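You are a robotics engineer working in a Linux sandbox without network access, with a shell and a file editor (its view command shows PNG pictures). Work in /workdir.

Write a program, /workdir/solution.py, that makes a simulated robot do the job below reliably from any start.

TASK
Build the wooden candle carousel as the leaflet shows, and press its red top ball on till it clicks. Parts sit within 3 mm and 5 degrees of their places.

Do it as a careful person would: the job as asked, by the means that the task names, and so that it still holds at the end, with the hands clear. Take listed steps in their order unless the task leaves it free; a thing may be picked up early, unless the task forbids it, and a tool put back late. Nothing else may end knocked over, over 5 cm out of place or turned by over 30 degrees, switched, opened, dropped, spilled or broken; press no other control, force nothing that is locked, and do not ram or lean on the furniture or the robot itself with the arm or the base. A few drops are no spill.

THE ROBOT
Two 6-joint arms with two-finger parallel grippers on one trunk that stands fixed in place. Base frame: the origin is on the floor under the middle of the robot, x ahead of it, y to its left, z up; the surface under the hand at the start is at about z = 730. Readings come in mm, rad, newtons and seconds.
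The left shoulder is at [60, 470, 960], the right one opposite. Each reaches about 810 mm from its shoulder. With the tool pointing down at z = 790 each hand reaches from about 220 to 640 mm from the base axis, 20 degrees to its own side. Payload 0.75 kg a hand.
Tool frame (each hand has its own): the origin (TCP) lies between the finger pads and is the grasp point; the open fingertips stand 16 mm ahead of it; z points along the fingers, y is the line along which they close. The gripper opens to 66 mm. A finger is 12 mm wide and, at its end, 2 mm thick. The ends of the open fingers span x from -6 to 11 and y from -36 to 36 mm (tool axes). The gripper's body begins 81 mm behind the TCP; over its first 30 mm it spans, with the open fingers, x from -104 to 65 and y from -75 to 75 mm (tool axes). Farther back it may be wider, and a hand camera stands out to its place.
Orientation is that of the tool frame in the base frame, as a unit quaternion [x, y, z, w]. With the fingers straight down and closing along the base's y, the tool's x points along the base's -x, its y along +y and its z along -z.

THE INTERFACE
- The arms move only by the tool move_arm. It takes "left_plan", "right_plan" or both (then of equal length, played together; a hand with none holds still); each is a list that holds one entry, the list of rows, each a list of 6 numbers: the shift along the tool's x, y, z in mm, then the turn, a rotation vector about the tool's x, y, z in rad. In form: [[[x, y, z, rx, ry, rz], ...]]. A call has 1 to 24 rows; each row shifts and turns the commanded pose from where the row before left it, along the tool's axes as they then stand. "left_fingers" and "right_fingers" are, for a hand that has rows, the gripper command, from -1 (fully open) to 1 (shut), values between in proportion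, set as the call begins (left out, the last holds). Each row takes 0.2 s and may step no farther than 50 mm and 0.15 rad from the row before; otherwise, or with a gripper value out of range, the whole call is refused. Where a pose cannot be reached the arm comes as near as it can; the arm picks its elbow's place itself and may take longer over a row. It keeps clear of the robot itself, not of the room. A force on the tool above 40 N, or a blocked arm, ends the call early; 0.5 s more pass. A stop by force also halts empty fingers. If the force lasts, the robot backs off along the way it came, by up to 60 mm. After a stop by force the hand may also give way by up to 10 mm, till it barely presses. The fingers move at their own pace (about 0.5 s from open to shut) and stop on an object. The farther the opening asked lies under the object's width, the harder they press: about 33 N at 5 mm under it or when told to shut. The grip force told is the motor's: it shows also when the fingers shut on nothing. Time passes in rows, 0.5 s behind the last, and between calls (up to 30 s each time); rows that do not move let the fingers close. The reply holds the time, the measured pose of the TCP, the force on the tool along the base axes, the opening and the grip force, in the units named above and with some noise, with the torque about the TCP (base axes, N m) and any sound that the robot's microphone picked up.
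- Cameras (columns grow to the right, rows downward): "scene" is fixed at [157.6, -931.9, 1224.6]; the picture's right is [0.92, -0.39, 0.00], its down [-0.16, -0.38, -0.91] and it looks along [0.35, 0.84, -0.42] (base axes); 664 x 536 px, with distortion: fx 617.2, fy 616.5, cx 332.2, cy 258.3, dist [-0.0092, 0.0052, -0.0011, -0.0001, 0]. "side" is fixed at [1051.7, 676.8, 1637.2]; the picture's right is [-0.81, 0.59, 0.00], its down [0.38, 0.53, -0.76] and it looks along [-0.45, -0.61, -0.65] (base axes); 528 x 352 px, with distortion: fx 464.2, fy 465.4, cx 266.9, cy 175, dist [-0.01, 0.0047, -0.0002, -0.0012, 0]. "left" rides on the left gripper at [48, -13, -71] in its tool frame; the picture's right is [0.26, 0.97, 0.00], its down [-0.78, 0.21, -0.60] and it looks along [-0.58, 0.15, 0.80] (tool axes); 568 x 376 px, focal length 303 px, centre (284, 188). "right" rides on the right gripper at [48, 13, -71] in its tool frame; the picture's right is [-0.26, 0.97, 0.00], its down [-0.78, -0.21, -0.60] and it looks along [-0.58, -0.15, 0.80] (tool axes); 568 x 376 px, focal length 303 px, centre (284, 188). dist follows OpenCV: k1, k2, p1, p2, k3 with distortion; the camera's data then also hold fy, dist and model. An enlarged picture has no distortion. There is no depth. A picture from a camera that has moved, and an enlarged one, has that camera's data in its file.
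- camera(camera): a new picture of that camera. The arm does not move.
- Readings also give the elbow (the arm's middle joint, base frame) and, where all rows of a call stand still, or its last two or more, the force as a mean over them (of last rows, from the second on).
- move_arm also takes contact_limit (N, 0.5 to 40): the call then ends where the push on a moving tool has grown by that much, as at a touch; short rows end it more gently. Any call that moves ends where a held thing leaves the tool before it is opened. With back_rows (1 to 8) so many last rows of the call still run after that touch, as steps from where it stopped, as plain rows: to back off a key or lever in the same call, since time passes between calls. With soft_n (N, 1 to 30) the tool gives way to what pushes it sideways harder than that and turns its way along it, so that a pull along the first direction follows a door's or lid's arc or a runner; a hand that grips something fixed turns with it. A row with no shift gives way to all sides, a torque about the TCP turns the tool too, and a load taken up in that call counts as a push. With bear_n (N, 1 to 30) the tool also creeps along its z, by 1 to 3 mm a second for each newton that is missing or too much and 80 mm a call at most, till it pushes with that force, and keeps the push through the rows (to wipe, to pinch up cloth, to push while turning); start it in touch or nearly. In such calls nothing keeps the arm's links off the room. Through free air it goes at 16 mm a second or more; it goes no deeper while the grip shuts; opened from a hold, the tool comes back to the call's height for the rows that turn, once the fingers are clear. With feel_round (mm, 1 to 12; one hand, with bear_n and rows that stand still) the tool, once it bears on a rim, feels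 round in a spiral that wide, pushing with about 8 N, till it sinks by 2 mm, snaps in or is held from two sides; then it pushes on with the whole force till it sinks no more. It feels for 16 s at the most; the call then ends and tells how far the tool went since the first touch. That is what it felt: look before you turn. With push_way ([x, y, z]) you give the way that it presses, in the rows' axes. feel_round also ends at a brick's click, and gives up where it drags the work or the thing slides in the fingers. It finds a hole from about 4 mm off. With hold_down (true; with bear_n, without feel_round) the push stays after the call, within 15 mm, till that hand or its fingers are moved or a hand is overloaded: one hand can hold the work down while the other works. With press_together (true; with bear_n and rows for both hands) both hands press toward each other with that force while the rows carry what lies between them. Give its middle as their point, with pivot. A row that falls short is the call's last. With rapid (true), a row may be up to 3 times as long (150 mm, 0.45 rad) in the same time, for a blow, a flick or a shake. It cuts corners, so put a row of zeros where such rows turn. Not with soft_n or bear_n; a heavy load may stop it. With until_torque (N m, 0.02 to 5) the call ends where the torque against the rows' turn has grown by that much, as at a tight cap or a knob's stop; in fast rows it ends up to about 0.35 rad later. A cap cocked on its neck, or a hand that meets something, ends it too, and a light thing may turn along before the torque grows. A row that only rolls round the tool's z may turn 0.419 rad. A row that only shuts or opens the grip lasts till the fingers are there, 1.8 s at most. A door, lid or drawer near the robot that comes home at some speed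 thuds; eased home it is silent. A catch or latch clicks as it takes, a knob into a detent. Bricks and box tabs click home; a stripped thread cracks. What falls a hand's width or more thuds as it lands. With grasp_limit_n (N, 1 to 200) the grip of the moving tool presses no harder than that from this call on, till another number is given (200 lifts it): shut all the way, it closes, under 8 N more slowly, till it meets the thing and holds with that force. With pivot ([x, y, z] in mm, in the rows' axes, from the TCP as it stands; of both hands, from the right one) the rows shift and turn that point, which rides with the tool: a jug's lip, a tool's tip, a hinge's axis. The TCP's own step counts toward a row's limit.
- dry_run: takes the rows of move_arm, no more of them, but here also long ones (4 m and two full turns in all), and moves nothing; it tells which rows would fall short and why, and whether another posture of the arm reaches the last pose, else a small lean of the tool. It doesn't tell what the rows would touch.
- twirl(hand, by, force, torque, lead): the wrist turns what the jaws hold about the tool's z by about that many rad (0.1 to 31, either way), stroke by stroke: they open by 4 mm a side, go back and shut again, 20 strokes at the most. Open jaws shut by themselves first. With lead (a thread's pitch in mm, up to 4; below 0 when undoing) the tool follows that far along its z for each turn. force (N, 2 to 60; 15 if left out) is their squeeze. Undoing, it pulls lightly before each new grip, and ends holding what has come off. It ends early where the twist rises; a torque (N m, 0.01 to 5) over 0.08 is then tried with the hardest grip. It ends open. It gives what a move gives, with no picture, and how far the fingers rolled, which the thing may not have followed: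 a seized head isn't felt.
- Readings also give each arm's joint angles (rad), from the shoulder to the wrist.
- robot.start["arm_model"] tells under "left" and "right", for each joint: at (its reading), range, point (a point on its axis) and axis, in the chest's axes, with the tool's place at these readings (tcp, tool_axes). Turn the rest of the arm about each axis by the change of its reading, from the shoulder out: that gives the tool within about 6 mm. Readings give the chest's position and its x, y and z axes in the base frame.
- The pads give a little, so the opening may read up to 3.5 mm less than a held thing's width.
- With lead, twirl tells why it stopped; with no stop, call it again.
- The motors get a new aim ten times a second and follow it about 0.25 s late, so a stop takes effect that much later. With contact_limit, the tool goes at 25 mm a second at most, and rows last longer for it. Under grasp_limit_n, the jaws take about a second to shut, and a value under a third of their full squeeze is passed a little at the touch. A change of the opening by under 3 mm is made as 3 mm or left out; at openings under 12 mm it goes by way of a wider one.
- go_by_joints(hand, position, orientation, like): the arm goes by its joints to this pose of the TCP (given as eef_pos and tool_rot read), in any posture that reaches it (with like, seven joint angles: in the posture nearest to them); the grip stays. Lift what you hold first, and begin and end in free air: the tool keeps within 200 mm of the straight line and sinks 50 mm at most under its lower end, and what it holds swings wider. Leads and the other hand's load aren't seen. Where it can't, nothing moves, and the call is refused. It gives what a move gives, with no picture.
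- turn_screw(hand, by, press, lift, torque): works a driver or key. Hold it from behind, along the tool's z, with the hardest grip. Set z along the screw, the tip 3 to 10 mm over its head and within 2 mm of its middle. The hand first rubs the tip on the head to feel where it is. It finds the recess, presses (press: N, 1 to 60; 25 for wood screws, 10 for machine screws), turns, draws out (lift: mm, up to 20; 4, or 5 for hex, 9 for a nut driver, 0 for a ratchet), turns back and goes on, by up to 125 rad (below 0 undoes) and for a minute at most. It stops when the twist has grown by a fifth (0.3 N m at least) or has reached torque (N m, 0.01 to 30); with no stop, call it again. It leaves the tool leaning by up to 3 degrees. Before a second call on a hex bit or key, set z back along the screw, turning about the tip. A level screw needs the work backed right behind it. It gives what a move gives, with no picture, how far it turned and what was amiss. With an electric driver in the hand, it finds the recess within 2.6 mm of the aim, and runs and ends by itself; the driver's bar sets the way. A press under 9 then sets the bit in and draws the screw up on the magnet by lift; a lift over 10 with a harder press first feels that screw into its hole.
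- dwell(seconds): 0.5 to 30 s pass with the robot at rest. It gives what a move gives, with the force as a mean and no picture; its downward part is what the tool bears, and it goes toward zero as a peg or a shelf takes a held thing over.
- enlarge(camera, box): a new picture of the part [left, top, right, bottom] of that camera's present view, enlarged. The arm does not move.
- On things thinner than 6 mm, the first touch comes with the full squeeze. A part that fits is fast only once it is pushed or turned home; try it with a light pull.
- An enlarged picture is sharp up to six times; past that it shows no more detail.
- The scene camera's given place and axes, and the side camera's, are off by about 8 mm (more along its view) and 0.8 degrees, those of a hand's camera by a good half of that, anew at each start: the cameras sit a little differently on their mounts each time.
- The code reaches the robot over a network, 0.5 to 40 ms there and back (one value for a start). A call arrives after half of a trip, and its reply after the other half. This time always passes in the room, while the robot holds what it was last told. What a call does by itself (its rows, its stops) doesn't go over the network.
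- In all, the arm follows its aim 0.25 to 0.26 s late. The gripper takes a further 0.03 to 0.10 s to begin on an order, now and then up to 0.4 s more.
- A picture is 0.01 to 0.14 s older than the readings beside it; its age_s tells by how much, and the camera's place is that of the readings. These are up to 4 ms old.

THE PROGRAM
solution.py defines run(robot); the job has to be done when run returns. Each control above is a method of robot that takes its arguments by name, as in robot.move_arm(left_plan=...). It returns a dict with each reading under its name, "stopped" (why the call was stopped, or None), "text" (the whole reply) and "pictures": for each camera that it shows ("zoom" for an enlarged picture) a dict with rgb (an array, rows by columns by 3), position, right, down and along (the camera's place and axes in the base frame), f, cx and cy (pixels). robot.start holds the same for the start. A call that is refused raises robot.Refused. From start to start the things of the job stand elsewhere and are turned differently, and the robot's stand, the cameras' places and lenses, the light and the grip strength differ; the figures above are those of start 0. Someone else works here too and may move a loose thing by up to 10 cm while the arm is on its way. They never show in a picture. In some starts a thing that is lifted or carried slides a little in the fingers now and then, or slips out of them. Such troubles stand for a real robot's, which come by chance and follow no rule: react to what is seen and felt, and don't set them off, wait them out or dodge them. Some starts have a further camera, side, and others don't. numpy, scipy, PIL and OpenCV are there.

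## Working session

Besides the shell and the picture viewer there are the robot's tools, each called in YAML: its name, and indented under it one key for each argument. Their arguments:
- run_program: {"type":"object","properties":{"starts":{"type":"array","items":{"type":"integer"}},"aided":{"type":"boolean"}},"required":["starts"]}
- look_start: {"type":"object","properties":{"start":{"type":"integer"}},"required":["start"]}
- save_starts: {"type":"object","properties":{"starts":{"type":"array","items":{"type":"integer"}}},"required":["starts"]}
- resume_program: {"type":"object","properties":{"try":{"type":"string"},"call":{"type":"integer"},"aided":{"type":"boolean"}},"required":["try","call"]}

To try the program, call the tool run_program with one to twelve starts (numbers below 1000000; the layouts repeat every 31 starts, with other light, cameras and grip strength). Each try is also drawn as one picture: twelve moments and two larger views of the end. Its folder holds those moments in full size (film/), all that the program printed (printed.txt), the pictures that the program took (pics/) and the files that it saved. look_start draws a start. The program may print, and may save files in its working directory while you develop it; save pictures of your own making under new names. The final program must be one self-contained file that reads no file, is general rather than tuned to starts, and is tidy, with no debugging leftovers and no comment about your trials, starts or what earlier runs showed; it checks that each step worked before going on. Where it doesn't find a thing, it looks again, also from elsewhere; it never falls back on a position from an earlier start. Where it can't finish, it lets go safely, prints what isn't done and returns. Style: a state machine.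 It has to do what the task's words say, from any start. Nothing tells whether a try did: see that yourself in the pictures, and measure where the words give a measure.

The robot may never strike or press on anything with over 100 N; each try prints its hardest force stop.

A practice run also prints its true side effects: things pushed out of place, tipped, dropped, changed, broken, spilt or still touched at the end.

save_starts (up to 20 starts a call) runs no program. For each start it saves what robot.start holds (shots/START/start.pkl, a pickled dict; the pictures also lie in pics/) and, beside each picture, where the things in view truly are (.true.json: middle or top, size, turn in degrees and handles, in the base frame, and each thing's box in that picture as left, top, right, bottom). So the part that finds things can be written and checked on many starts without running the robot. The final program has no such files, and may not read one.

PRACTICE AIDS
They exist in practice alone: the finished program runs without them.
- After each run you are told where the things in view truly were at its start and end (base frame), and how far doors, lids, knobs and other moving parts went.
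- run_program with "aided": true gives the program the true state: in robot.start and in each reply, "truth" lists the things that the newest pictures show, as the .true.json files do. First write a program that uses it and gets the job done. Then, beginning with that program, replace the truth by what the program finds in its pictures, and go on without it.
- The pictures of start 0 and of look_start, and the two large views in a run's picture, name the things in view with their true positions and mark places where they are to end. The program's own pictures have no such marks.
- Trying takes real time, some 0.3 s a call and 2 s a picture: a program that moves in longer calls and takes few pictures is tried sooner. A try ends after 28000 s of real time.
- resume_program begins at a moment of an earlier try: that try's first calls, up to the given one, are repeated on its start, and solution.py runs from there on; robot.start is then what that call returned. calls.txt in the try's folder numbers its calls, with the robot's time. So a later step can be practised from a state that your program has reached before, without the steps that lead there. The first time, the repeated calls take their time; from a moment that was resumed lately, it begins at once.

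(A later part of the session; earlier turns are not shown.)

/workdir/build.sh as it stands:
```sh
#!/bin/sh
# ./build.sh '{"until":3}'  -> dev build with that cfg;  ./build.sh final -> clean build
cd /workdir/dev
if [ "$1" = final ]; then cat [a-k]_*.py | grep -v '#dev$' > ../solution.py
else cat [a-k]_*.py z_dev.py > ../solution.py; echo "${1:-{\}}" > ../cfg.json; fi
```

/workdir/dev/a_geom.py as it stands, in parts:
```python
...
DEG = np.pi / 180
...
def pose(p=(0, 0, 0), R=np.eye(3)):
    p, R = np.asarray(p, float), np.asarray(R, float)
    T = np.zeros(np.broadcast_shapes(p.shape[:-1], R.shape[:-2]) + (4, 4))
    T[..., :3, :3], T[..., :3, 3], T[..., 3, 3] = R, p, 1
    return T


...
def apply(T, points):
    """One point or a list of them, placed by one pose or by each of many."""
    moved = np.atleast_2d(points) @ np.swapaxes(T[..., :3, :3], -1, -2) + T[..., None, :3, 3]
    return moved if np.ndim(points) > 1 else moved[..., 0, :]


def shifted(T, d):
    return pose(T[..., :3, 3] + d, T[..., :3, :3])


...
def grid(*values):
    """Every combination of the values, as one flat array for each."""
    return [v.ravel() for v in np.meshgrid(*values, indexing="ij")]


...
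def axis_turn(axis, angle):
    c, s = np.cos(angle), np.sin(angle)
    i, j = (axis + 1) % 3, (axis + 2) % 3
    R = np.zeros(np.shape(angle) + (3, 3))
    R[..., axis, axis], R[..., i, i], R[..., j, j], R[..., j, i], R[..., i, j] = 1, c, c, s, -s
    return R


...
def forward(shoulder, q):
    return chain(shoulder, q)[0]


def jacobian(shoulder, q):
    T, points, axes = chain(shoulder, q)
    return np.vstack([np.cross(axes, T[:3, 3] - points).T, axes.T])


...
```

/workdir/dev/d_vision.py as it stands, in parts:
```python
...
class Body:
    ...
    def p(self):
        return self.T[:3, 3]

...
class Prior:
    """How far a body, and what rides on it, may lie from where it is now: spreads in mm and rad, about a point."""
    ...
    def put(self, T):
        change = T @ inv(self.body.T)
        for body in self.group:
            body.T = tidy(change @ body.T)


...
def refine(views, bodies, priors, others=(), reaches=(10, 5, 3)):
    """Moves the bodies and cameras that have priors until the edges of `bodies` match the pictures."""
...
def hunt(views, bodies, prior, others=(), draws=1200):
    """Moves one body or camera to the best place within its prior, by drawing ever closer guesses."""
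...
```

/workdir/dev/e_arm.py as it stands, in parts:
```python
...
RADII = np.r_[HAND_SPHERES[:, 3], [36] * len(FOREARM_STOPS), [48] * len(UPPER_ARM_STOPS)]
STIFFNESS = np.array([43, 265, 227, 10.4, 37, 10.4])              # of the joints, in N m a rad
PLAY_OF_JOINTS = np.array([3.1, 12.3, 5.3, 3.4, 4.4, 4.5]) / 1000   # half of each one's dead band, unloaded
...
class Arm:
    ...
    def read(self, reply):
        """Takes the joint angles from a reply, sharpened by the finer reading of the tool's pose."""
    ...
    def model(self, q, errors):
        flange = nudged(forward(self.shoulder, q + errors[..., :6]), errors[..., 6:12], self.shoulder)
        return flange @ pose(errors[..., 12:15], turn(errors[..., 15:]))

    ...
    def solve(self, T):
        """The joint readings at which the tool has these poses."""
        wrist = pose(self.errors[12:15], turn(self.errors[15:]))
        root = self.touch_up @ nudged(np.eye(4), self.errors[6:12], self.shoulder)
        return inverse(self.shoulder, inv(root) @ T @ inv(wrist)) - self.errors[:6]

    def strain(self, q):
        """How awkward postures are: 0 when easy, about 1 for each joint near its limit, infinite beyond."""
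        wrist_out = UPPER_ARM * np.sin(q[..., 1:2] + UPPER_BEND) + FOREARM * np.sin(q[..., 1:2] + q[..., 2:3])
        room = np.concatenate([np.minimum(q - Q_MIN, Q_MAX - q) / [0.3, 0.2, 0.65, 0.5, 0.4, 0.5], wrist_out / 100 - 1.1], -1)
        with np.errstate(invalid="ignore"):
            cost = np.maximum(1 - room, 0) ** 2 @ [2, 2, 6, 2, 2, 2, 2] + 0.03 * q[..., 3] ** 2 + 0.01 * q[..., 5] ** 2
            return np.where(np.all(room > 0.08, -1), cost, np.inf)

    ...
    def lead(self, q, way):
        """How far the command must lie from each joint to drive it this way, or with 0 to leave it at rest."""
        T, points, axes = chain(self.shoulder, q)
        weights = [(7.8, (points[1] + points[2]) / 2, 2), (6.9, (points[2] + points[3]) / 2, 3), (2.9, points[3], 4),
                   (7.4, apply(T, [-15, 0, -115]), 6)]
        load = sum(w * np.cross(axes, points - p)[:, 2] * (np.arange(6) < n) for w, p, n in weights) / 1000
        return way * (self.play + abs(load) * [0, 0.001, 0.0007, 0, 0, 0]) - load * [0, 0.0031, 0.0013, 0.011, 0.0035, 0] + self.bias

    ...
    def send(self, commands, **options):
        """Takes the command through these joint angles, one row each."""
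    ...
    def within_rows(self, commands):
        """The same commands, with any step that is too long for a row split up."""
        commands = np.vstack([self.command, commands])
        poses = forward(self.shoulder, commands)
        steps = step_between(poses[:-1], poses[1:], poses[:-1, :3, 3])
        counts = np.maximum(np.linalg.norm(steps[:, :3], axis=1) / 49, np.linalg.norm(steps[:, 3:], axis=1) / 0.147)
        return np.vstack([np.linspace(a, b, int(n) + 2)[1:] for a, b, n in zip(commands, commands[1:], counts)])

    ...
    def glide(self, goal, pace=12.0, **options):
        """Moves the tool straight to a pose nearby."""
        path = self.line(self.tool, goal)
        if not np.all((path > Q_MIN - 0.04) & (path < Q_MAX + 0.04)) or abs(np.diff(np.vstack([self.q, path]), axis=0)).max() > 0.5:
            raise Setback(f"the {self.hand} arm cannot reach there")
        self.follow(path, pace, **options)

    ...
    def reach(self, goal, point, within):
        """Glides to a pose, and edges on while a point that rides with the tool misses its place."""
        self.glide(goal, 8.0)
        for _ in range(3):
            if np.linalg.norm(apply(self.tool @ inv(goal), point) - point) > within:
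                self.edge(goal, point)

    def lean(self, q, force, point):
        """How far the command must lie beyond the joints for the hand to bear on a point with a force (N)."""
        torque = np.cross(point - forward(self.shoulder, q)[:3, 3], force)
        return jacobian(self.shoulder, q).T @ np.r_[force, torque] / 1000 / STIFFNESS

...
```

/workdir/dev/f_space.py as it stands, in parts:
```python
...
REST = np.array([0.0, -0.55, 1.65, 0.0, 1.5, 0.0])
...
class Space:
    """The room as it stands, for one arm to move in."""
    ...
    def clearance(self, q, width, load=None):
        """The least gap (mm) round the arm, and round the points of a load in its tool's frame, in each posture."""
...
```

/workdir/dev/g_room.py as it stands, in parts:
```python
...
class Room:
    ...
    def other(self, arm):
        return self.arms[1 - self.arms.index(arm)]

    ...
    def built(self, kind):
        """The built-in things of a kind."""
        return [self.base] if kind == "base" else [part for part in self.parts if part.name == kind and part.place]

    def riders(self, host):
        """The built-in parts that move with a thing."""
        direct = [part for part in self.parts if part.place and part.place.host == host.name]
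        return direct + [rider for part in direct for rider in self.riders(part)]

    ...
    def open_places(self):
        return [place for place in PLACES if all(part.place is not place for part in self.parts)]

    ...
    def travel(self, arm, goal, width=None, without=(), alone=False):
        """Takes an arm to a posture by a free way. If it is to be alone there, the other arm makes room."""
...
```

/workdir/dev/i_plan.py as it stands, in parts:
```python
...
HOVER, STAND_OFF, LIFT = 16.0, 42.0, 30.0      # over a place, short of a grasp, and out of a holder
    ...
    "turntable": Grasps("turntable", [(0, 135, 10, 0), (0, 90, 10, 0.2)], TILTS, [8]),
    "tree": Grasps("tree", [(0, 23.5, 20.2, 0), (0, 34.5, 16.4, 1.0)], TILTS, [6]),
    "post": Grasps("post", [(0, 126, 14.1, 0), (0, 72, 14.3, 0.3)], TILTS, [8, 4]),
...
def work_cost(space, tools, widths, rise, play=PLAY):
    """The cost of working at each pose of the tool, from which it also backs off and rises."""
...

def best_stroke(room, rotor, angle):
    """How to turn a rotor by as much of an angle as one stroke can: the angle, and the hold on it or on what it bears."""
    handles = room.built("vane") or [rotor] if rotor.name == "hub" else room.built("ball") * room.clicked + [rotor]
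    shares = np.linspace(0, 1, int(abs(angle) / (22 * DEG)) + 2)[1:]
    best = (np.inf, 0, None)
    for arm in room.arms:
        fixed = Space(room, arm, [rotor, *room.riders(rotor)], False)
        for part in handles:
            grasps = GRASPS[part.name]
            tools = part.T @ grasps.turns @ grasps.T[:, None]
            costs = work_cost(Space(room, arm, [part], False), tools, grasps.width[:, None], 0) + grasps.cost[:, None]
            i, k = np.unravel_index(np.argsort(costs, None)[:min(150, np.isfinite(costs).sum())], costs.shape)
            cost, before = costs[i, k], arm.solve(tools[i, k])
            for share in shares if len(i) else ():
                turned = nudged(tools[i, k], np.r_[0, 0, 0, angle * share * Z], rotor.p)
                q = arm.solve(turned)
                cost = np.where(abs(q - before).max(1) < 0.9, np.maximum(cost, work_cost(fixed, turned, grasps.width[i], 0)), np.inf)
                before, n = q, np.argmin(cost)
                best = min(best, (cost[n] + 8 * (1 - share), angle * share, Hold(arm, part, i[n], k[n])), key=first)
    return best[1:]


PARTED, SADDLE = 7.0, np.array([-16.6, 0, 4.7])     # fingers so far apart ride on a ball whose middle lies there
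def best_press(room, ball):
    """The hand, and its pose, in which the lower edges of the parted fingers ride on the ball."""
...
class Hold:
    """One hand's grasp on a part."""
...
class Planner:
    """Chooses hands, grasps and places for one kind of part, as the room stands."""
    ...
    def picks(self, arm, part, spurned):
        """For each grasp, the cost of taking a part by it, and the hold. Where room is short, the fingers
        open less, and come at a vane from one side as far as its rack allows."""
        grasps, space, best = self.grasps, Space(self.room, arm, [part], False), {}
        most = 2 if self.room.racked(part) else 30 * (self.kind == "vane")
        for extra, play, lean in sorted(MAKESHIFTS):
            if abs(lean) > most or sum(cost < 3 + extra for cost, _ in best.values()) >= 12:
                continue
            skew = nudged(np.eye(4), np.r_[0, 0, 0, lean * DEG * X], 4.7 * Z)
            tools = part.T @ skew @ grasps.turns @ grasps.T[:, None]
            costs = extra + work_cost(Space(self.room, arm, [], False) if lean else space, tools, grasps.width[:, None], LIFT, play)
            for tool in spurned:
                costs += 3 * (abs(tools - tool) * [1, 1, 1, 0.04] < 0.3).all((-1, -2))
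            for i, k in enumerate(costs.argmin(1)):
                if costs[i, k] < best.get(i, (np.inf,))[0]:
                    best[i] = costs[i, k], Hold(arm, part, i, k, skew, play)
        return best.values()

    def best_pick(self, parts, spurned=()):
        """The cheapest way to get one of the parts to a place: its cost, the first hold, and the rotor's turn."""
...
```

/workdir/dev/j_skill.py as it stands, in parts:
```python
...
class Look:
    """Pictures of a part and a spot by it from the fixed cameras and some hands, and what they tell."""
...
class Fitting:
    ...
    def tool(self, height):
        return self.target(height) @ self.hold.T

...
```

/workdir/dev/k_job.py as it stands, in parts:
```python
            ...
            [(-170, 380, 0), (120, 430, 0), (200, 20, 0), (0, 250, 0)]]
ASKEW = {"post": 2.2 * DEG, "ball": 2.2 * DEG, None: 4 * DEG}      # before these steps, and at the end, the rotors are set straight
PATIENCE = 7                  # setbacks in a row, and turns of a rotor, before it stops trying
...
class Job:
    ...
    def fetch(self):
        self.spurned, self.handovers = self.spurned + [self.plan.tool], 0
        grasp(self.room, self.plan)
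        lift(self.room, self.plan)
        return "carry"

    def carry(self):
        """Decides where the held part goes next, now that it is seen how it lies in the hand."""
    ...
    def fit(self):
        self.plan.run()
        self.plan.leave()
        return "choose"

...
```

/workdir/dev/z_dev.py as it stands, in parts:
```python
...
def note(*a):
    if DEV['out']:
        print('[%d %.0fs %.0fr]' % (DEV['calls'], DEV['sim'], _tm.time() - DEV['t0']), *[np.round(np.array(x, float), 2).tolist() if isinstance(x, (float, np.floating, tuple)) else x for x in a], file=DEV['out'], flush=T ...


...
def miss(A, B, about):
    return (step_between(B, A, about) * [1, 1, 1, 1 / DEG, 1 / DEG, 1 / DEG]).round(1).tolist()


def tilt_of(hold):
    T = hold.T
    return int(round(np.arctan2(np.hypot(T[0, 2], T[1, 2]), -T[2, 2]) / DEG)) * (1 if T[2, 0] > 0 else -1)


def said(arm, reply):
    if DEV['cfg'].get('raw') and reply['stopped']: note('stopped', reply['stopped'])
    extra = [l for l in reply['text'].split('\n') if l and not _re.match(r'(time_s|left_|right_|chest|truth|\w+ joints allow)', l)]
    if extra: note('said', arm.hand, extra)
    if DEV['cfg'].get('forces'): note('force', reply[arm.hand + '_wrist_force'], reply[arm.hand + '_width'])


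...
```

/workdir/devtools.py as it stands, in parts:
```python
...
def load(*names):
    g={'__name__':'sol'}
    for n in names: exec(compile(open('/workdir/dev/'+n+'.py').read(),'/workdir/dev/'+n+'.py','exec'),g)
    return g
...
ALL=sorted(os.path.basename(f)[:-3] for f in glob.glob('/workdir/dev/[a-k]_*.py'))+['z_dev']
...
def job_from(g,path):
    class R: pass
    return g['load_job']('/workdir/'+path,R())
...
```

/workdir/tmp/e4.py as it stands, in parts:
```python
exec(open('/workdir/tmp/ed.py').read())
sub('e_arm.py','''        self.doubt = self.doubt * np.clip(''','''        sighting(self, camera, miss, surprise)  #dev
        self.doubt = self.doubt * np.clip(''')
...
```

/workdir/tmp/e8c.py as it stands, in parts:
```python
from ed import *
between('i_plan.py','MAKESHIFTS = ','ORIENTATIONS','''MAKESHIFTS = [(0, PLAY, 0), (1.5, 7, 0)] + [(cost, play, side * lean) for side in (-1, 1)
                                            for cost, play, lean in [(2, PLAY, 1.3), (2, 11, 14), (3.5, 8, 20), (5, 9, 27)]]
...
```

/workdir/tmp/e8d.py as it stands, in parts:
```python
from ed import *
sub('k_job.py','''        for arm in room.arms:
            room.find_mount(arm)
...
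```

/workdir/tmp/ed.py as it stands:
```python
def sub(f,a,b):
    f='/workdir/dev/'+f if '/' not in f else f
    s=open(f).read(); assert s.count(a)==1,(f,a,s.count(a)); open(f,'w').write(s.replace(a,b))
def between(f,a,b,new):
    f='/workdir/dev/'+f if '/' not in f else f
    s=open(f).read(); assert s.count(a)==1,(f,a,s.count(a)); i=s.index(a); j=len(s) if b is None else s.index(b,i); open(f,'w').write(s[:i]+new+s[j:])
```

```bash
cd /workdir && grep -h " press " runs/034_start36/log.txt runs/032_start2/log.txt | cut -c1-100; cat > tmp/b8.py <<'EOF'
from devtools import *
g=load(*ALL);globals().update({k:v for k,v in g.items() if k[0]!='_' and k not in('load','sheet','draw')})
for f in ['runs/034_start50/ck1593_press.pkl','runs/034_start36/ck1315_press.pkl']:
    job=job_from(g,f);room=job.room;ball=room.built('ball')[0]
    tilt, azimuth = grid(np.array([62, 68, 74]) * DEG, np.arange(36) * 10 * DEG)
    middle=apply(ball.T, 21.4 * Z)
    tools = pose(middle, axis_turn(2, azimuth) @ axis_turn(1, np.pi + tilt)) @ pose(-SADDLE)
    out=[]
    for arm in room.arms:
        costs = work_cost(Space(room, arm, [ball], False), tools, PARTED, 25, 0) + 3 * abs(tilt - 68 * DEG)
        for k in np.flatnonzero(np.isfinite(costs)):
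            q = arm.solve(tools[k]);lean = arm.lean(q, -31 * Z, middle)
            out.append((costs[k] + arm.strain(q + lean) + 8 * np.linalg.norm(lean),costs[k],arm.hand,round(tilt[k]/DEG),round(azimuth[k]/DEG),q.round(2),lean.round(2)))
    print(f,middle)
    for o in sorted(out,key=first)[:8]: print('  %.2f %.2f'%o[:2],*o[2:])
EOF
./py tmp/b8.py; tail -22 runs/034_start50/moves.txt | head -3 >/dev/null
```

```text
[1315 1612s 2941r] press plan 3.76
[1327 1636s 2974r] press 3 [0.7, 0.5, 0.6, -0.1, 0.4, 1.7]
[1329 1639s 2985r] press 7 [0.9, 0.5, 1.4, -1.0, -0.8, 2.5]
[1331 1642s 2994r] press 11 [-0.3, -1.1, 2.0, -2.8, -2.5, 3.8]
[1333 1645s 3004r] press 15 [-0.9, -3.1, 1.7, -5.0, -4.8, 5.8]
[1335 1649s 3015r] press 19 [-2.0, -7.8, -1.2, -8.7, -8.2, 8.8]
[1834 2289s 4600r] press plan 2.69
[1846 2312s 4631r] press 3 [0.0, -0.5, 1.0, -0.5, -0.3, -0.0]
[1848 2316s 4643r] press 7 [-1.4, -1.1, -0.2, -2.1, -1.5, 1.0]
runs/034_start50/ck1593_press.pkl [ 528.03 -115.73  942.86]
  3.14 0.82 right 68 240 [0.47 0.47 1.67 1.8  0.57 1.09] [ 0.    0.07  0.05 -0.26 -0.07 -0.02]
  3.16 0.98 right 62 240 [0.49 0.47 1.61 1.48 0.53 1.4 ] [ 0.    0.07  0.05 -0.25 -0.03 -0.02]
  3.42 1.57 left 62 120 [-0.84  0.92  0.77 -0.45  0.41 -2.55] [0.   0.09 0.06 0.13 0.13 0.02]
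  3.57 1.43 right 62 190 [ 0.81  0.48  1.58 -1.38  0.58 -1.43] [ 0.    0.07  0.05  0.24 -0.02 -0.01]
  3.65 0.78 right 68 180 [ 0.87  0.55  1.53 -1.48  0.82 -1.24] [ 0.    0.07  0.05  0.34 -0.05 -0.  ]
  3.67 0.94 right 62 180 [ 0.86  0.54  1.48 -1.28  0.79 -1.44] [ 0.    0.07  0.05  0.32 -0.02 -0.  ]
  3.78 1.34 right 74 240 [0.46 0.49 1.72 2.04 0.66 0.85] [ 0.    0.07  0.05 -0.26 -0.1  -0.03]
  3.86 1.86 left 68 120 [-0.83  0.89  0.91 -0.85  0.26 -2.15] [0.   0.09 0.07 0.14 0.1  0.02]
runs/034_start36/ck1315_press.pkl [481.05   2.42 943.01]
  3.76 1.47 right 62 240 [0.73 0.52 1.52 1.43 0.31 1.54] [ 0.    0.07  0.06 -0.18 -0.01 -0.02]
  3.90 1.17 right 68 240 [0.73 0.52 1.59 1.99 0.36 0.98] [ 0.    0.07  0.06 -0.19 -0.09 -0.03]
  3.91 1.37 left 74 120 [-0.73  0.53  1.66 -2.39  0.44 -0.67] [ 0.    0.07  0.06  0.16 -0.13  0.02]
  3.92 1.36 right 74 240 [0.72 0.53 1.64 2.34 0.47 0.64] [ 0.    0.07  0.06 -0.19 -0.13 -0.04]
  4.01 1.69 left 62 120 [-0.75  0.51  1.54 -1.44  0.27 -1.61] [ 0.    0.07  0.06  0.15 -0.    0.02]
  4.02 1.57 right 62 250 [0.68 0.56 1.45 1.36 0.52 1.51] [ 0.    0.07  0.06 -0.28 -0.01 -0.02]
  4.04 1.80 left 62 110 [-0.69  0.55  1.47 -1.36  0.48 -1.59] [ 0.    0.07  0.06  0.25 -0.01  0.02]
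  4.09 0.69 right 68 180 [ 1.08  0.73  1.2  -1.3   1.02 -1.43] [ 0.    0.07  0.05  0.41 -0.02 -0.04]
```

```bash
cd /workdir && cat > tmp/x_press.py <<'EOF'
ball=room.built("ball")[0]
arm, rest = best_press(room, ball)
room.travel(arm, arm.solve(shifted(rest @ pose(-25 * Z), 15 * Z)), PARTED, alone=True)
before = ball.middle
Look(room, [arm], ball, ball.middle).fit(Prior(ball, 1.5, 0.04))
rest, top = shifted(rest, ball.middle - before), apply(ball.T, 31 * Z)
arm.reach(shifted(rest, 8 * Z), top + 8 * Z, 2.0)
def show(tag):
    r=robot.dwell(seconds=0.5);arm.read(r)
    note(tag,'F',np.round(r[arm.hand+'_wrist_force'],1).tolist(),'miss',miss(arm.tool,rest,top),'dq',((arm.q-q0)*1000).round().tolist(),'cmd-q',((arm.command-arm.q)*1000).round().tolist())
q0=arm.solve(rest)
for force in (7,15,23):
    arm.reach(shifted(rest, 2.5 * Z), top + 2.5 * Z, 1.0)
    show('before')
    lean = arm.lean(arm.q, -force*Z, top + forward(arm.shoulder, arm.q)[:3, 3] - arm.tool[:3, 3])
    pressed = arm.q + arm.lead(arm.q, np.clip(lean / 0.004, -1, 1)) + lean
    note('lean',(lean*1000).round().tolist())
    arm.send(arm.within_rows(np.vstack([np.linspace(arm.command, pressed, 5), pressed, pressed])))
    show('pressed %d'%force)
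    l=Look(room,[],ball,ball.middle);b0=ball.T.copy();hub=room.built('hub')[0];h0=hub.T.copy();p=Prior(hub,4,0.05,riders=room.riders(hub));hunt(l.views,p.group,p,l.bodies);refine(l.views,p.group,[p],l.bodies);note('hub',miss(hub.T,h0,hub.p));p.put(h0)
    arm.send(arm.within_rows(np.linspace(pressed, arm.q + arm.lead(arm.q, 0), 3)))
    show('released')
    arm.glide(shifted(arm.tool,6*Z),6.0)
EOF
./build.sh '{"resume":"runs/034_start36/ck1315_press.pkl","script":"tmp/x_press.py"}'
```

```text
(no output)
```

resume_program:
  try: "034_start36"
  call: 1315

```text
start 36: the program ran to its end; ended at 1654 s after 36 calls; force stops 0; side effects: none; picture: runs/035_start36/film.png
truly, at the start (base frame, mm): carousel base middle [485.0, 0.0, 744.0], turned -90.0 degrees; carousel turntable middle [670.0, -247.0, 820.0], turned -100.0 degrees; little fir tree middle [510.0, 207.0, 767.0], turned -90.0 degrees; turned post middle [420.0, -172.0, 811.0], turned -90.0 degrees; small red candle middle [355.0, -172.0, 773.0], turned -90.0 degrees; little fir tree middle [305.0, 175.0, 759.0], turned 85.0 degrees; turned post middle [420.0, -252.0, 811.0], turned -90.0 degrees; small red candle middle [355.0, -252.0, 773.0], turned -90.0 degrees; little fir tree middle [600.0, 164.0, 767.0], turned -106.0 degrees; turned post middle [420.0, -332.0, 811.0], turned -90.0 degrees; small red candle middle [355.0, -332.0, 773.0], turned -90.0 degrees; three-armed top frame middle [542.0, -200.0, 751.0], turned -90.0 degrees; vane hub middle [370.0, 180.0, 747.0], turned -90.0 degrees; wooden vane middle [350.0, 310.0, 756.0], turned -90.0 degrees; wooden vane middle [396.0, 310.0, 756.0], turned -90.0 degrees; wooden vane middle [442.0, 310.0, 756.0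], turned -90.0 degrees
truly, at the end (base frame, mm): carousel base middle [486.0, 1.0, 744.0], turned -90.0 degrees; carousel turntable middle [486.0, 0.0, 839.0], turned -89.0 degrees; little fir tree middle [460.0, 0.0, 795.0], turned -118.0 degrees; turned post middle [456.0, 51.0, 821.0], turned 149.0 degrees; small red candle middle [524.0, -63.0, 781.0], turned -145.0 degrees; little fir tree middle [499.0, -22.0, 795.0], turned 89.0 degrees; turned post middle [457.0, -50.0, 821.0], turned -120.0 degrees; small red candle middle [523.0, 67.0, 781.0], turned 140.0 degrees; little fir tree middle [499.0, 23.0, 795.0], turned 133.0 degrees; turned post middle [544.0, 1.0, 821.0], turned -120.0 degrees; small red candle middle [411.0, 1.0, 781.0], turned 57.0 degrees; three-armed top frame middle [500.0, 0.0, 888.0], turned -90.0 degrees; vane hub middle [486.0, -1.0, 911.0], turned -89.0 degrees; wooden vane middle [430.0, -34.0, 919.0], turned -149.0 degrees; wooden vane middle [487.0, -65.0, 919.0], turned -89.0 degrees; wooden vane middle [542.0, -33.0, 920.0], turned -29.0 degrees
```

```bash
cd /workdir; W=220 V='review\|locate\|look' ./lg 035_start36 0 40 | grep -v " end "
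```

```text
1315 press plan 3.76
1326 before F [-5.0 -3.8 -0.3] miss [1.1 0.8 2.9 0.5 0.6 0.8] dq [-8.0 3.0 -15.0 -27.0 28.0 32.0] cmd-q [-1.0 -26.0 -2.0 12.0 7.0 -12.0]
1326 lean [0.0 17.0 13.0 -39.0 -0.0 -1.0]
1328 pressed 7 F [1.3 1.7 10.0] miss [0.6 0.2 0.1 -0.5 -0.2 1.5] dq [-8.0 6.0 -15.0 -47.0 29.0 24.0] cmd-q [-0.0 8.0 15.0 -23.0 -3.0 6.0]
1329 hub [0.2 -2.2 -0.6 0.4 0.0 -0.1]
1331 released F [-2.6 -2.3 -0.8] miss [0.9 0.7 1.2 -0.4 -0.2 1.5] dq [-7.0 5.0 -17.0 -47.0 28.0 26.0] cmd-q [-0.0 -26.0 -3.0 1.0 -1.0 -3.0]
1334 before F [8.8 5.8 -3.9] miss [-0.5 -0.0 3.6 0.1 -0.1 -0.1] dq [1.0 -7.0 0.0 -13.0 -1.0 16.0] cmd-q [2.0 -43.0 -1.0 -4.0 -4.0 3.0]
1334 lean [0.0 36.0 29.0 -76.0 -0.0 0.0]
1335 said right ['heard: snap']
1336 pressed 15 F [4.4 4.7 18.3] miss [-3.1 -3.7 -1.0 -2.4 -1.7 1.3] dq [2.0 -13.0 13.0 -77.0 -3.0 23.0] cmd-q [-1.0 36.0 18.0 -16.0 0.0 -7.0]
1337 hub [-2.4 -6.0 -0.4 0.6 -1.6 0.0]
1339 released F [-1.2 -1.2 -0.7] miss [-2.6 -3.1 0.7 -2.1 -1.9 1.3] dq [2.0 -13.0 11.0 -67.0 -3.0 14.0] cmd-q [0.0 -25.0 -3.0 -9.0 -2.0 8.0]
1345 before F [2.0 2.7 -0.1] miss [0.8 0.3 1.5 0.8 0.3 1.2] dq [-11.0 4.0 -7.0 26.0 33.0 -29.0] cmd-q [-0.0 -26.0 -5.0 3.0 6.0 -3.0]
1345 lean [0.0 55.0 43.0 -131.0 -7.0 -2.0]
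1347 pressed 23 F [9.6 9.1 29.0] miss [-1.1 -3.1 -0.2 -2.8 -3.4 3.5] dq [-8.0 -5.0 1.0 -57.0 27.0 -44.0] cmd-q [-2.0 58.0 39.0 -52.0 -7.0 11.0]
1348 hub [-1.0 -4.1 -0.5 1.1 -0.5 0.1]
1350 released F [4.2 5.5 -0.8] miss [-3.0 -5.0 -0.1 -2.6 -3.3 3.4] dq [-9.0 -13.0 16.0 -30.0 25.0 -67.0] cmd-q [0.0 -18.0 -20.0 -26.0 -0.0 23.0]
```

```bash
cd /workdir && cat > tmp/x_press.py <<'EOF'
ball=room.built("ball")[0]
STIFFNESS[:]=[43,280,250,45,70,20]
for tilt,az,hand in [(62,240,1),(62,180,1),(62,130,0)]:
    arm=room.arms[hand];middle=apply(ball.T,21.4*Z)
    rest=pose(middle, axis_turn(2, az*DEG) @ axis_turn(1, np.pi + tilt*DEG)) @ pose(-SADDLE)
    note('pose',arm.solve(rest).round(2).tolist(),float(work_cost(Space(room, arm, [ball], False), rest[None], PARTED, 25, 0)[0]))
    try: room.travel(arm, arm.solve(shifted(rest @ pose(-25 * Z), 15 * Z)), PARTED, alone=True)
    except Blocked: continue
    before = ball.middle
    Look(room, [arm], ball, ball.middle).fit(Prior(ball, 1.5, 0.04))
    rest, top = shifted(rest, ball.middle - before), apply(ball.T, 31 * Z)
    arm.reach(shifted(rest, 8 * Z), top + 8 * Z, 2.0)
    def show(tag):
        r=robot.dwell(seconds=0.5);arm.read(r)
        tau=jacobian(arm.shoulder,arm.q).T@np.r_[np.array(r[arm.hand+'_wrist_force'])/1000,r[arm.hand+'_moment']]
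        note(tag,'F',np.round(r[arm.hand+'_wrist_force'],1).tolist(),'miss',miss(arm.tool,rest,top),'tau',(-tau).round(2).tolist(),'cmd-q',((arm.command-arm.q-arm.lead(arm.q,0))*1000).round().tolist())
    arm.reach(shifted(rest, 2.5 * Z), top + 2.5 * Z, 1.0)
    show('before')
    for force in (3,12,22,30):
        lean = arm.lean(arm.q, -force*Z, top + forward(arm.shoulder, arm.q)[:3, 3] - arm.tool[:3, 3])
        pressed = arm.q + arm.lead(arm.q, np.clip(lean / 0.004, -1, 1)) + lean
        arm.send(arm.within_rows(np.vstack([np.linspace(arm.command, pressed, 5), pressed, pressed])))
        show('pressed %d'%force)
        arm.send(arm.within_rows(np.linspace(pressed, arm.q + arm.lead(arm.q, 0), 3)))
    show('released')
    arm.glide(shifted(arm.tool,25*Z),6.0)
EOF
./build.sh '{"resume":"runs/034_start36/ck1315_press.pkl","script":"tmp/x_press.py"}'
```

```text
(no output)
```

resume_program:
  try: "034_start36"
  call: 1315

```text
start 36: the program ran to its end; ended at 1684 s after 47 calls; force stops 1, the hardest at 40 N; side effects: none; picture: runs/036_start36/film.png
truly, at the start (base frame, mm): carousel base middle [485.0, 0.0, 744.0], turned -90.0 degrees; carousel turntable middle [670.0, -247.0, 820.0], turned -100.0 degrees; little fir tree middle [510.0, 207.0, 767.0], turned -90.0 degrees; turned post middle [420.0, -172.0, 811.0], turned -90.0 degrees; small red candle middle [355.0, -172.0, 773.0], turned -90.0 degrees; little fir tree middle [305.0, 175.0, 759.0], turned 85.0 degrees; turned post middle [420.0, -252.0, 811.0], turned -90.0 degrees; small red candle middle [355.0, -252.0, 773.0], turned -90.0 degrees; little fir tree middle [600.0, 164.0, 767.0], turned -106.0 degrees; turned post middle [420.0, -332.0,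 811.0], turned -90.0 degrees; small red candle middle [355.0, -332.0, 773.0], turned -90.0 degrees; three-armed top frame middle [542.0, -200.0, 751.0], turned -90.0 degrees; vane hub middle [370.0, 180.0, 747.0], turned -90.0 degrees; wooden vane middle [350.0, 310.0, 756.0], turned -90.0 degrees; wooden vane middle [396.0, 310.0, 756.0], turned -90.0 degrees; wooden vane middle [442.0, 310.0, 756.0], turned -90.0 degrees
truly, at the end (base frame, mm): carousel base middle [486.0, 1.0, 744.0], turned -90.0 degrees; carousel turntable middle [485.0, 1.0, 839.0], turned -89.0 degrees; little fir tree middle [460.0, 0.0, 795.0], turned -118.0 degrees; turned post middle [456.0, 51.0, 821.0], turned 149.0 degrees; small red candle middle [524.0, -63.0, 781.0], turned -145.0 degrees; little fir tree middle [499.0, -22.0, 795.0], turned 89.0 degrees; turned post middle [457.0, -50.0, 821.0], turned -120.0 degrees; small red candle middle [523.0, 67.0, 781.0], turned 140.0 degrees; little fir tree middle [498.0, 24.0, 795.0], turned 133.0 degrees; turned post middle [544.0, 1.0, 821.0], turned -120.0 degrees; small red candle middle [411.0, 1.0, 781.0], turned 57.0 degrees; three-armed top frame middle [500.0, 1.0, 888.0], turned -90.0 degrees; vane hub middle [485.0, 0.0, 911.0], turned -89.0 degrees; wooden vane middle [430.0, -34.0, 919.0], turned -149.0 degrees; wooden vane middle [486.0, -65.0, 919.0], turned -89.0 degrees; wooden vane middle [542.0, -32.0, 920.0], turned -29.0 degrees
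crashed
```

```bash
cd /workdir; W=220 V='review\|locate\|look' ./lg 036_start36 0 40 | grep -v " end "
```

```text
1315 pose [0.73 0.52 1.52 1.43 0.31 1.54] 1.15
1325 before F [-5.4 -4.5 -0.2] miss [0.4 0.8 2.8 0.5 0.2 0.8] tau [-0.28 -0.05 -1.61 0.16 -0.19 -0.04] cmd-q [0.0 1.0 1.0 -8.0 3.0 7.0]
1327 pressed 3 F [-1.4 -0.7 5.5] miss [0.1 0.9 0.1 0.6 0.4 0.8] tau [-0.21 3.52 2.06 -0.36 -0.1 -0.08] cmd-q [-0.0 23.0 10.0 -24.0 -0.0 14.0]
1329 said right ['heard: snap']
1330 pressed 12 F [-0.3 0.3 16.3] miss [-0.1 0.5 -0.7 0.3 0.5 0.8] tau [-0.28 10.32 6.98 -0.89 -0.16 0.03] cmd-q [0.0 47.0 28.0 -5.0 -3.0 -12.0]
1333 pressed 22 F [1.3 1.6 25.0] miss [0.0 0.6 -0.6 0.4 0.4 0.8] tau [-0.13 15.84 11.19 -1.62 -0.22 -0.13] cmd-q [-0.0 71.0 43.0 -21.0 -6.0 -12.0]
1336 pressed 30 F [7.7 7.8 31.6] miss [0.5 -1.5 -0.5 0.1 0.6 0.8] tau [0.29 20.01 16.07 -2.3 0.55 -0.15] cmd-q [-0.0 92.0 55.0 -31.0 -4.0 -17.0]
1338 released F [-4.8 -3.0 0.1] miss [3.4 -3.2 1.5 0.0 0.5 0.8] tau [-0.7 0.13 -1.16 0.19 -0.29 0.04] cmd-q [6.0 0.0 7.0 22.0 -5.0 -18.0]
1339 pose [1.06 0.74 1.12 -1.14 1.01 -1.58] 0.57
1352 before F [5.3 11.1 0.4] miss [0.2 0.6 3.0 -0.0 0.0 0.2] tau [-2.17 0.17 2.31 0.41 2.02 -0.05] cmd-q [-0.0 -0.0 -1.0 2.0 8.0 -3.0]
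1354 pressed 3 F [0.7 3.7 6.9] miss [-0.1 -0.1 0.8 -0.0 0.2 0.2] tau [-0.99 4.12 3.07 1.01 0.39 -0.02] cmd-q [1.0 27.0 7.0 13.0 1.0 -3.0]
1357 pressed 12 F [2.2 2.6 15.6] miss [-1.2 -0.3 0.7 0.3 0.6 0.0] tau [-0.21 9.75 6.54 2.54 0.6 -0.03] cmd-q [-1.0 50.0 24.0 34.0 -4.0 -1.0]
1360 pressed 22 F [-0.5 -1.3 25.5] miss [-3.8 -2.3 0.7 0.8 1.3 -0.1] tau [0.12 15.82 9.38 3.74 -0.08 -0.02] cmd-q [-0.0 81.0 25.0 62.0 1.0 -8.0]
1362 said right ['stops so far: 1 the hardest at 40 N' 'stopped in row 7 (right hand): the force on the tool passed its limit at 40 N (the readings are from after the stop); the commanded pose is now the measured one']
Traceback (most recent call last):
  File "solution.py" line 2622 in run
    if cfg.get('script'): exec(open('/workdir/' + cfg['script']).read() dict(globals() job=job room=job.room robot=robot))
                          ~~~~^^^^^^^^^^^^^^^^^^^^^^^^^^^^^^^^^^^^^^^^^^^^^^^^^^^^^^^^^^^^^^^^^^^^^^^^^^^^^^^^^^^^^^^^^^^^^^^^
  File "<string>" line 22 in <module>
  File "solution.py" line 971 in send
    raise Stopped(f"the {self.hand} arm stopped: {reply['stopped'] or 'out of reach'}" self)
<run_path>.Stopped: the right arm stopped: stopped in row 7 (right hand): the force on the tool passed its limit at 40 N (the readings are from after the stop); the commanded pose is now the measured one
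```

```bash
cd /workdir && grep -h "width .* of" runs/0[23]*/log.txt | awk '{print $7, $5}' | sort -n | awk '{a[$1]=a[$1]" "$2} END{for(k in a) print k":"a[k]}' | cut -c1-420 | sort -n; cat > tmp/r8.py <<'EOF'
from devtools import *
g=load(*ALL);globals().update({k:v for k,v in g.items() if k[0]!='_' and k not in('load','sheet','draw')})
for f in ['runs/034_start50/ck1451_fetch.pkl','runs/034_start50/ck1495_fetch.pkl']:
    job=job_from(g,f);room=job.room;h=job.plan;arm=h.arm;room.other(arm).q=REST.copy()
    goal=arm.solve(h.tool@pose(-STAND_OFF*Z));sp=Space(room,arm)
    print(h.part.p.round(),goal.round(2),'now',arm.q.round(2),'gaps',sp.clearance(np.array([arm.q,goal]),66),sp.clearance(goal,h.opened))
    T=arm.model(goal,arm.errors)
    for d in (20*Z,50 * Z, 110 * Z,200*Z, -60 * T[:3, 2], 60 * (Z - T[:3, 2]),-120*T[:3,2]):
        q=arm.solve(shifted(T,d));print('  ',d.round(),q.round(2),arm.strain(q).round(1),sp.clearance(np.nan_to_num(q),66).round(1))
    for lift in (0.15,0.35,0.6):
        for bend in (0,1): q=goal + lift * np.array([0, -1, bend, 0, 0, 0]);print('  ',lift,bend,sp.clearance(q,66).round(1),end='')
    print()
EOF
./py tmp/r8.py
```

```text
10.0: 8.3 8.3 8.4 8.4 8.4 8.4 8.4 8.5 8.5 8.5 8.5 8.5 8.5 8.5 8.5 8.5 8.6 8.6 8.7 8.7 8.7 8.7 8.7
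12.2: 10.8 10.8 10.8 10.8 10.8 10.8 10.8 10.8 10.8 10.8 10.8 10.8 10.8 10.8 10.8 10.8 10.9 10.9 10.9 10.9 10.9 10.9 10.9 10.9 10.9 10.9 10.9 10.9 10.9 10.9 11.1 11.1 11.1 11.1 11.1 11.1 11.1 11.1 11.1 11.1 11.1 11.1 11.1 11.2 11.3 11.3 11.3 11.3 11.3 11.3 11.4 11.6 11.6 11.7 11.9 12.0 12.5 12.8 12.9 13.4 13.9 14.2 14.4 15.1
13.9: 12.2 12.4 12.4 12.4 12.4 12.4 12.4 12.4 12.4 12.4 12.4 12.4 12.4 12.4 12.4 12.4 12.4 12.4 12.4 12.4 12.4 12.4 12.4 12.4 12.4 12.4 12.4 12.4 12.4 12.4 12.4 12.4 12.4 12.4 12.4 12.4 12.4 12.4 12.4 12.4 12.4 12.4 12.4 12.4 12.4 12.4 12.4 12.4 12.4 12.4 12.4 12.4 12.4 12.4 12.4 12.4 12.4 12.4 12.4 12.4 12.4 12.4 12.4 12.4 12.4 12.4 12.4 12.4 12.4 12.4 12.4 12.4 12.4 12.4 12.4 12.4 12.4 12.4 12.4 12.4 12.4 12.4 12.4
14.1: 12.0 12.2 12.3 12.4 12.4 12.4 12.4 12.4 12.4 12.4 12.4 12.4 12.4 12.5 12.5 12.5 12.5 12.5 12.5 12.5 12.5 12.5 12.5 12.5 12.6 12.7 12.7 12.8 12.8 12.8
15.8: 14.7 14.8 14.8 14.8 14.8 14.9 14.9 14.9 15.0 15.0
16.4: 17.4 17.7 17.8 18.1 18.5 18.9
20.2: 20.0 20.0 20.1 20.1 20.1 20.2 20.2 20.2 20.2 20.2 20.2 20.2 20.2 20.2 20.3 20.3 20.4 20.4 20.4 20.4 20.4 20.4 20.4 20.4 20.4 20.4 20.4 20.5 20.5 20.5
21.8: 20.2 20.2 20.3 20.4 20.4 20.4 20.4 20.6 20.6 20.7 20.8 20.9
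54.0: 52.4 52.5 52.8 52.8 52.8 52.9 52.9 52.9 53.0 53.0 53.3
[489.  65. 738.] [ 0.99  0.95  1.13 -0.8   0.48  1.12] now [ 0.66  0.46  1.23 -0.01  1.15  0.11] gaps [35.9  14.17] 14.169718175683132
   [ 0.  0. 20.] [ 0.99  0.91  1.14 -0.76  0.5   1.06] 0.0 5.7
   [ 0.  0. 50.] [ 0.99  0.86  1.14 -0.68  0.54  0.98] 0.0 -2.1
   [  0.   0. 110.] [ 0.99  0.77  1.09 -0.55  0.65  0.83] 0.0 13.4
   [  0.   0. 200.] [ 0.99  0.71  0.91 -0.41  0.86  0.64] 0.0 52.4
   [-37. -22.  42.] [ 1.03  0.75  1.39 -0.91  0.47  1.26] 0.1 4.1
   [-37. -22. 102.] [ 1.03  0.65  1.35 -0.72  0.56  1.04] 0.0 8.8
   [-74. -44.  84.] [ 1.08  0.56  1.58 -0.93  0.5   1.31] 0.0 14.8
   0.15 0 6.9   0.15 1 -3.2   0.35 0 52.4   0.35 1 -3.7   0.6 0 52.4   0.6 1 1.1
[490.  65. 738.] [ 1.    0.94  1.16 -0.81  0.47 -2.01] now [ 0.   -0.55  1.64  0.    1.51 -0.  ] gaps [52.48 15.89] 15.893894790162337
   [ 0.  0. 20.] [ 1.    0.9   1.17 -0.76  0.5  -2.07] 0.1 7.1
   [ 0.  0. 50.] [ 1.    0.85  1.16 -0.68  0.54 -2.15] 0.1 -3.2
   [  0.   0. 110.] [ 1.    0.76  1.12 -0.55  0.64 -2.31] 0.1 10.7
   [  0.   0. 200.] [ 1.    0.69  0.94 -0.41  0.86 -2.49] 0.1 52.5
   [-37. -22.  42.] [ 1.04  0.74  1.41 -0.91  0.47 -1.88] 0.1 7.1
   [-37. -22. 102.] [ 1.04  0.64  1.38 -0.71  0.56 -2.1 ] 0.1 9.5
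   [-74. -43.  84.] [ 1.08  0.56  1.59 -0.93  0.5  -1.83] 0.1 17.9
   0.15 0 4.1   0.15 1 0.1   0.35 0 52.5   0.35 1 -3.4   0.6 0 52.5   0.6 1 3.7
```

```bash
cd /workdir && cat > tmp/e8e.py <<'EOF'
from ed import *
sub('e_arm.py','np.array([43, 265, 227, 10.4, 37, 10.4])              #','np.array([100, 240, 280, 60, 190, 30])                #')
sub('i_plan.py','8 * np.linalg.norm(lean)','15 * np.linalg.norm(lean)')
sub('i_plan.py','(0, 34.5, 16.4, 1.0)','(0, 34.5, 18, 1.0)')
sub('i_plan.py','''def best_stroke(room''','''def hemmed_in(space, tools):
    """Whether a hand that has backed off from each of these poses can get away neither upward nor backward."""
    off = tools @ pose(-STAND_OFF * Z)
    q = space.arm.solve(np.array([[shifted(off, far * Z), off @ pose(-far * Z)] for far in (35, 70)]))
    return space.clearance(np.nan_to_num(q), 30).min(0).max(0) < 10


def best_stroke(room''')
sub('i_plan.py','''            for i, k in enumerate(costs.argmin(1)):
                if costs[i, k] < best.get(i, (np.inf,))[0]:
                    best[i] = costs[i, k], Hold(arm, part, i, k, skew, play)
''','''            some = np.flatnonzero(np.isfinite(costs).any(1))
            turns = costs[some].argmin(1)
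            for i, k, cost in zip(some, turns, costs[some, turns] + 4 * hemmed_in(space, tools[some, turns])):
                if cost < best.get(i, (np.inf,))[0]:
                    best[i] = cost, Hold(arm, part, i, k, skew, play)
''')
sub('k_job.py','None: 4 * DEG}','None: 3 * DEG}')
sub('k_job.py','''                return "carry"
        return "search"
''','''                return "carry"
        return "choose" if isinstance(self.setback, Blocked) and self.setbacks % 3 else "search"
''')
EOF
cd tmp && python3 e8e.py && cd .. && cat > tmp/r9.py <<'EOF'
from devtools import *
g=load(*ALL);globals().update({k:v for k,v in g.items() if k[0]!='_' and k not in('load','sheet','draw')})
for f in ['runs/034_start50/ck1451_choose.pkl','runs/034_start50/ck0173_choose.pkl','runs/034_start50/ck1346_choose.pkl','runs/034_start36/ck1174_choose.pkl','runs/034_start36/ck1259_choose.pkl']:
    job=job_from(g,f);room=job.room;kind=room.open_places()[0].kind;t=time.time()
    cost,h,angle=Planner(room,kind,True).best_pick([p for p in room.parts if p.name==kind and not p.place])
    print(f[-22:],kind,round(cost,2),h.arm.hand,tilt_of(h),angle/DEG,round(time.time()-t))
for f in ['runs/034_start50/ck1593_press.pkl','runs/034_start36/ck1315_press.pkl']:
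    room=job_from(g,f).room;a,T=best_press(room,room.built('ball')[0]);print(a.hand,a.solve(T).round(2))
EOF
./py tmp/r9.py
```

```text
rt50/ck1451_choose.pkl ball 3.22 left -60 0.0 1
rt50/ck0173_choose.pkl tree 3.96 right 45 0.0 6
rt50/ck1346_choose.pkl vane 17.43 left 30 -59.99999999999999 5
rt36/ck1174_choose.pkl vane 9.13 left -20 -119.99999999999999 4
rt36/ck1259_choose.pkl ball 1.84 left -45 0.0 2
right [0.47 0.47 1.67 1.8  0.57 1.09]
right [ 1.08  0.73  1.2  -1.3   1.02 -1.43]
```

```bash
cd /workdir && ./build.sh '{"states":170}'
```

```text
(no output)
```

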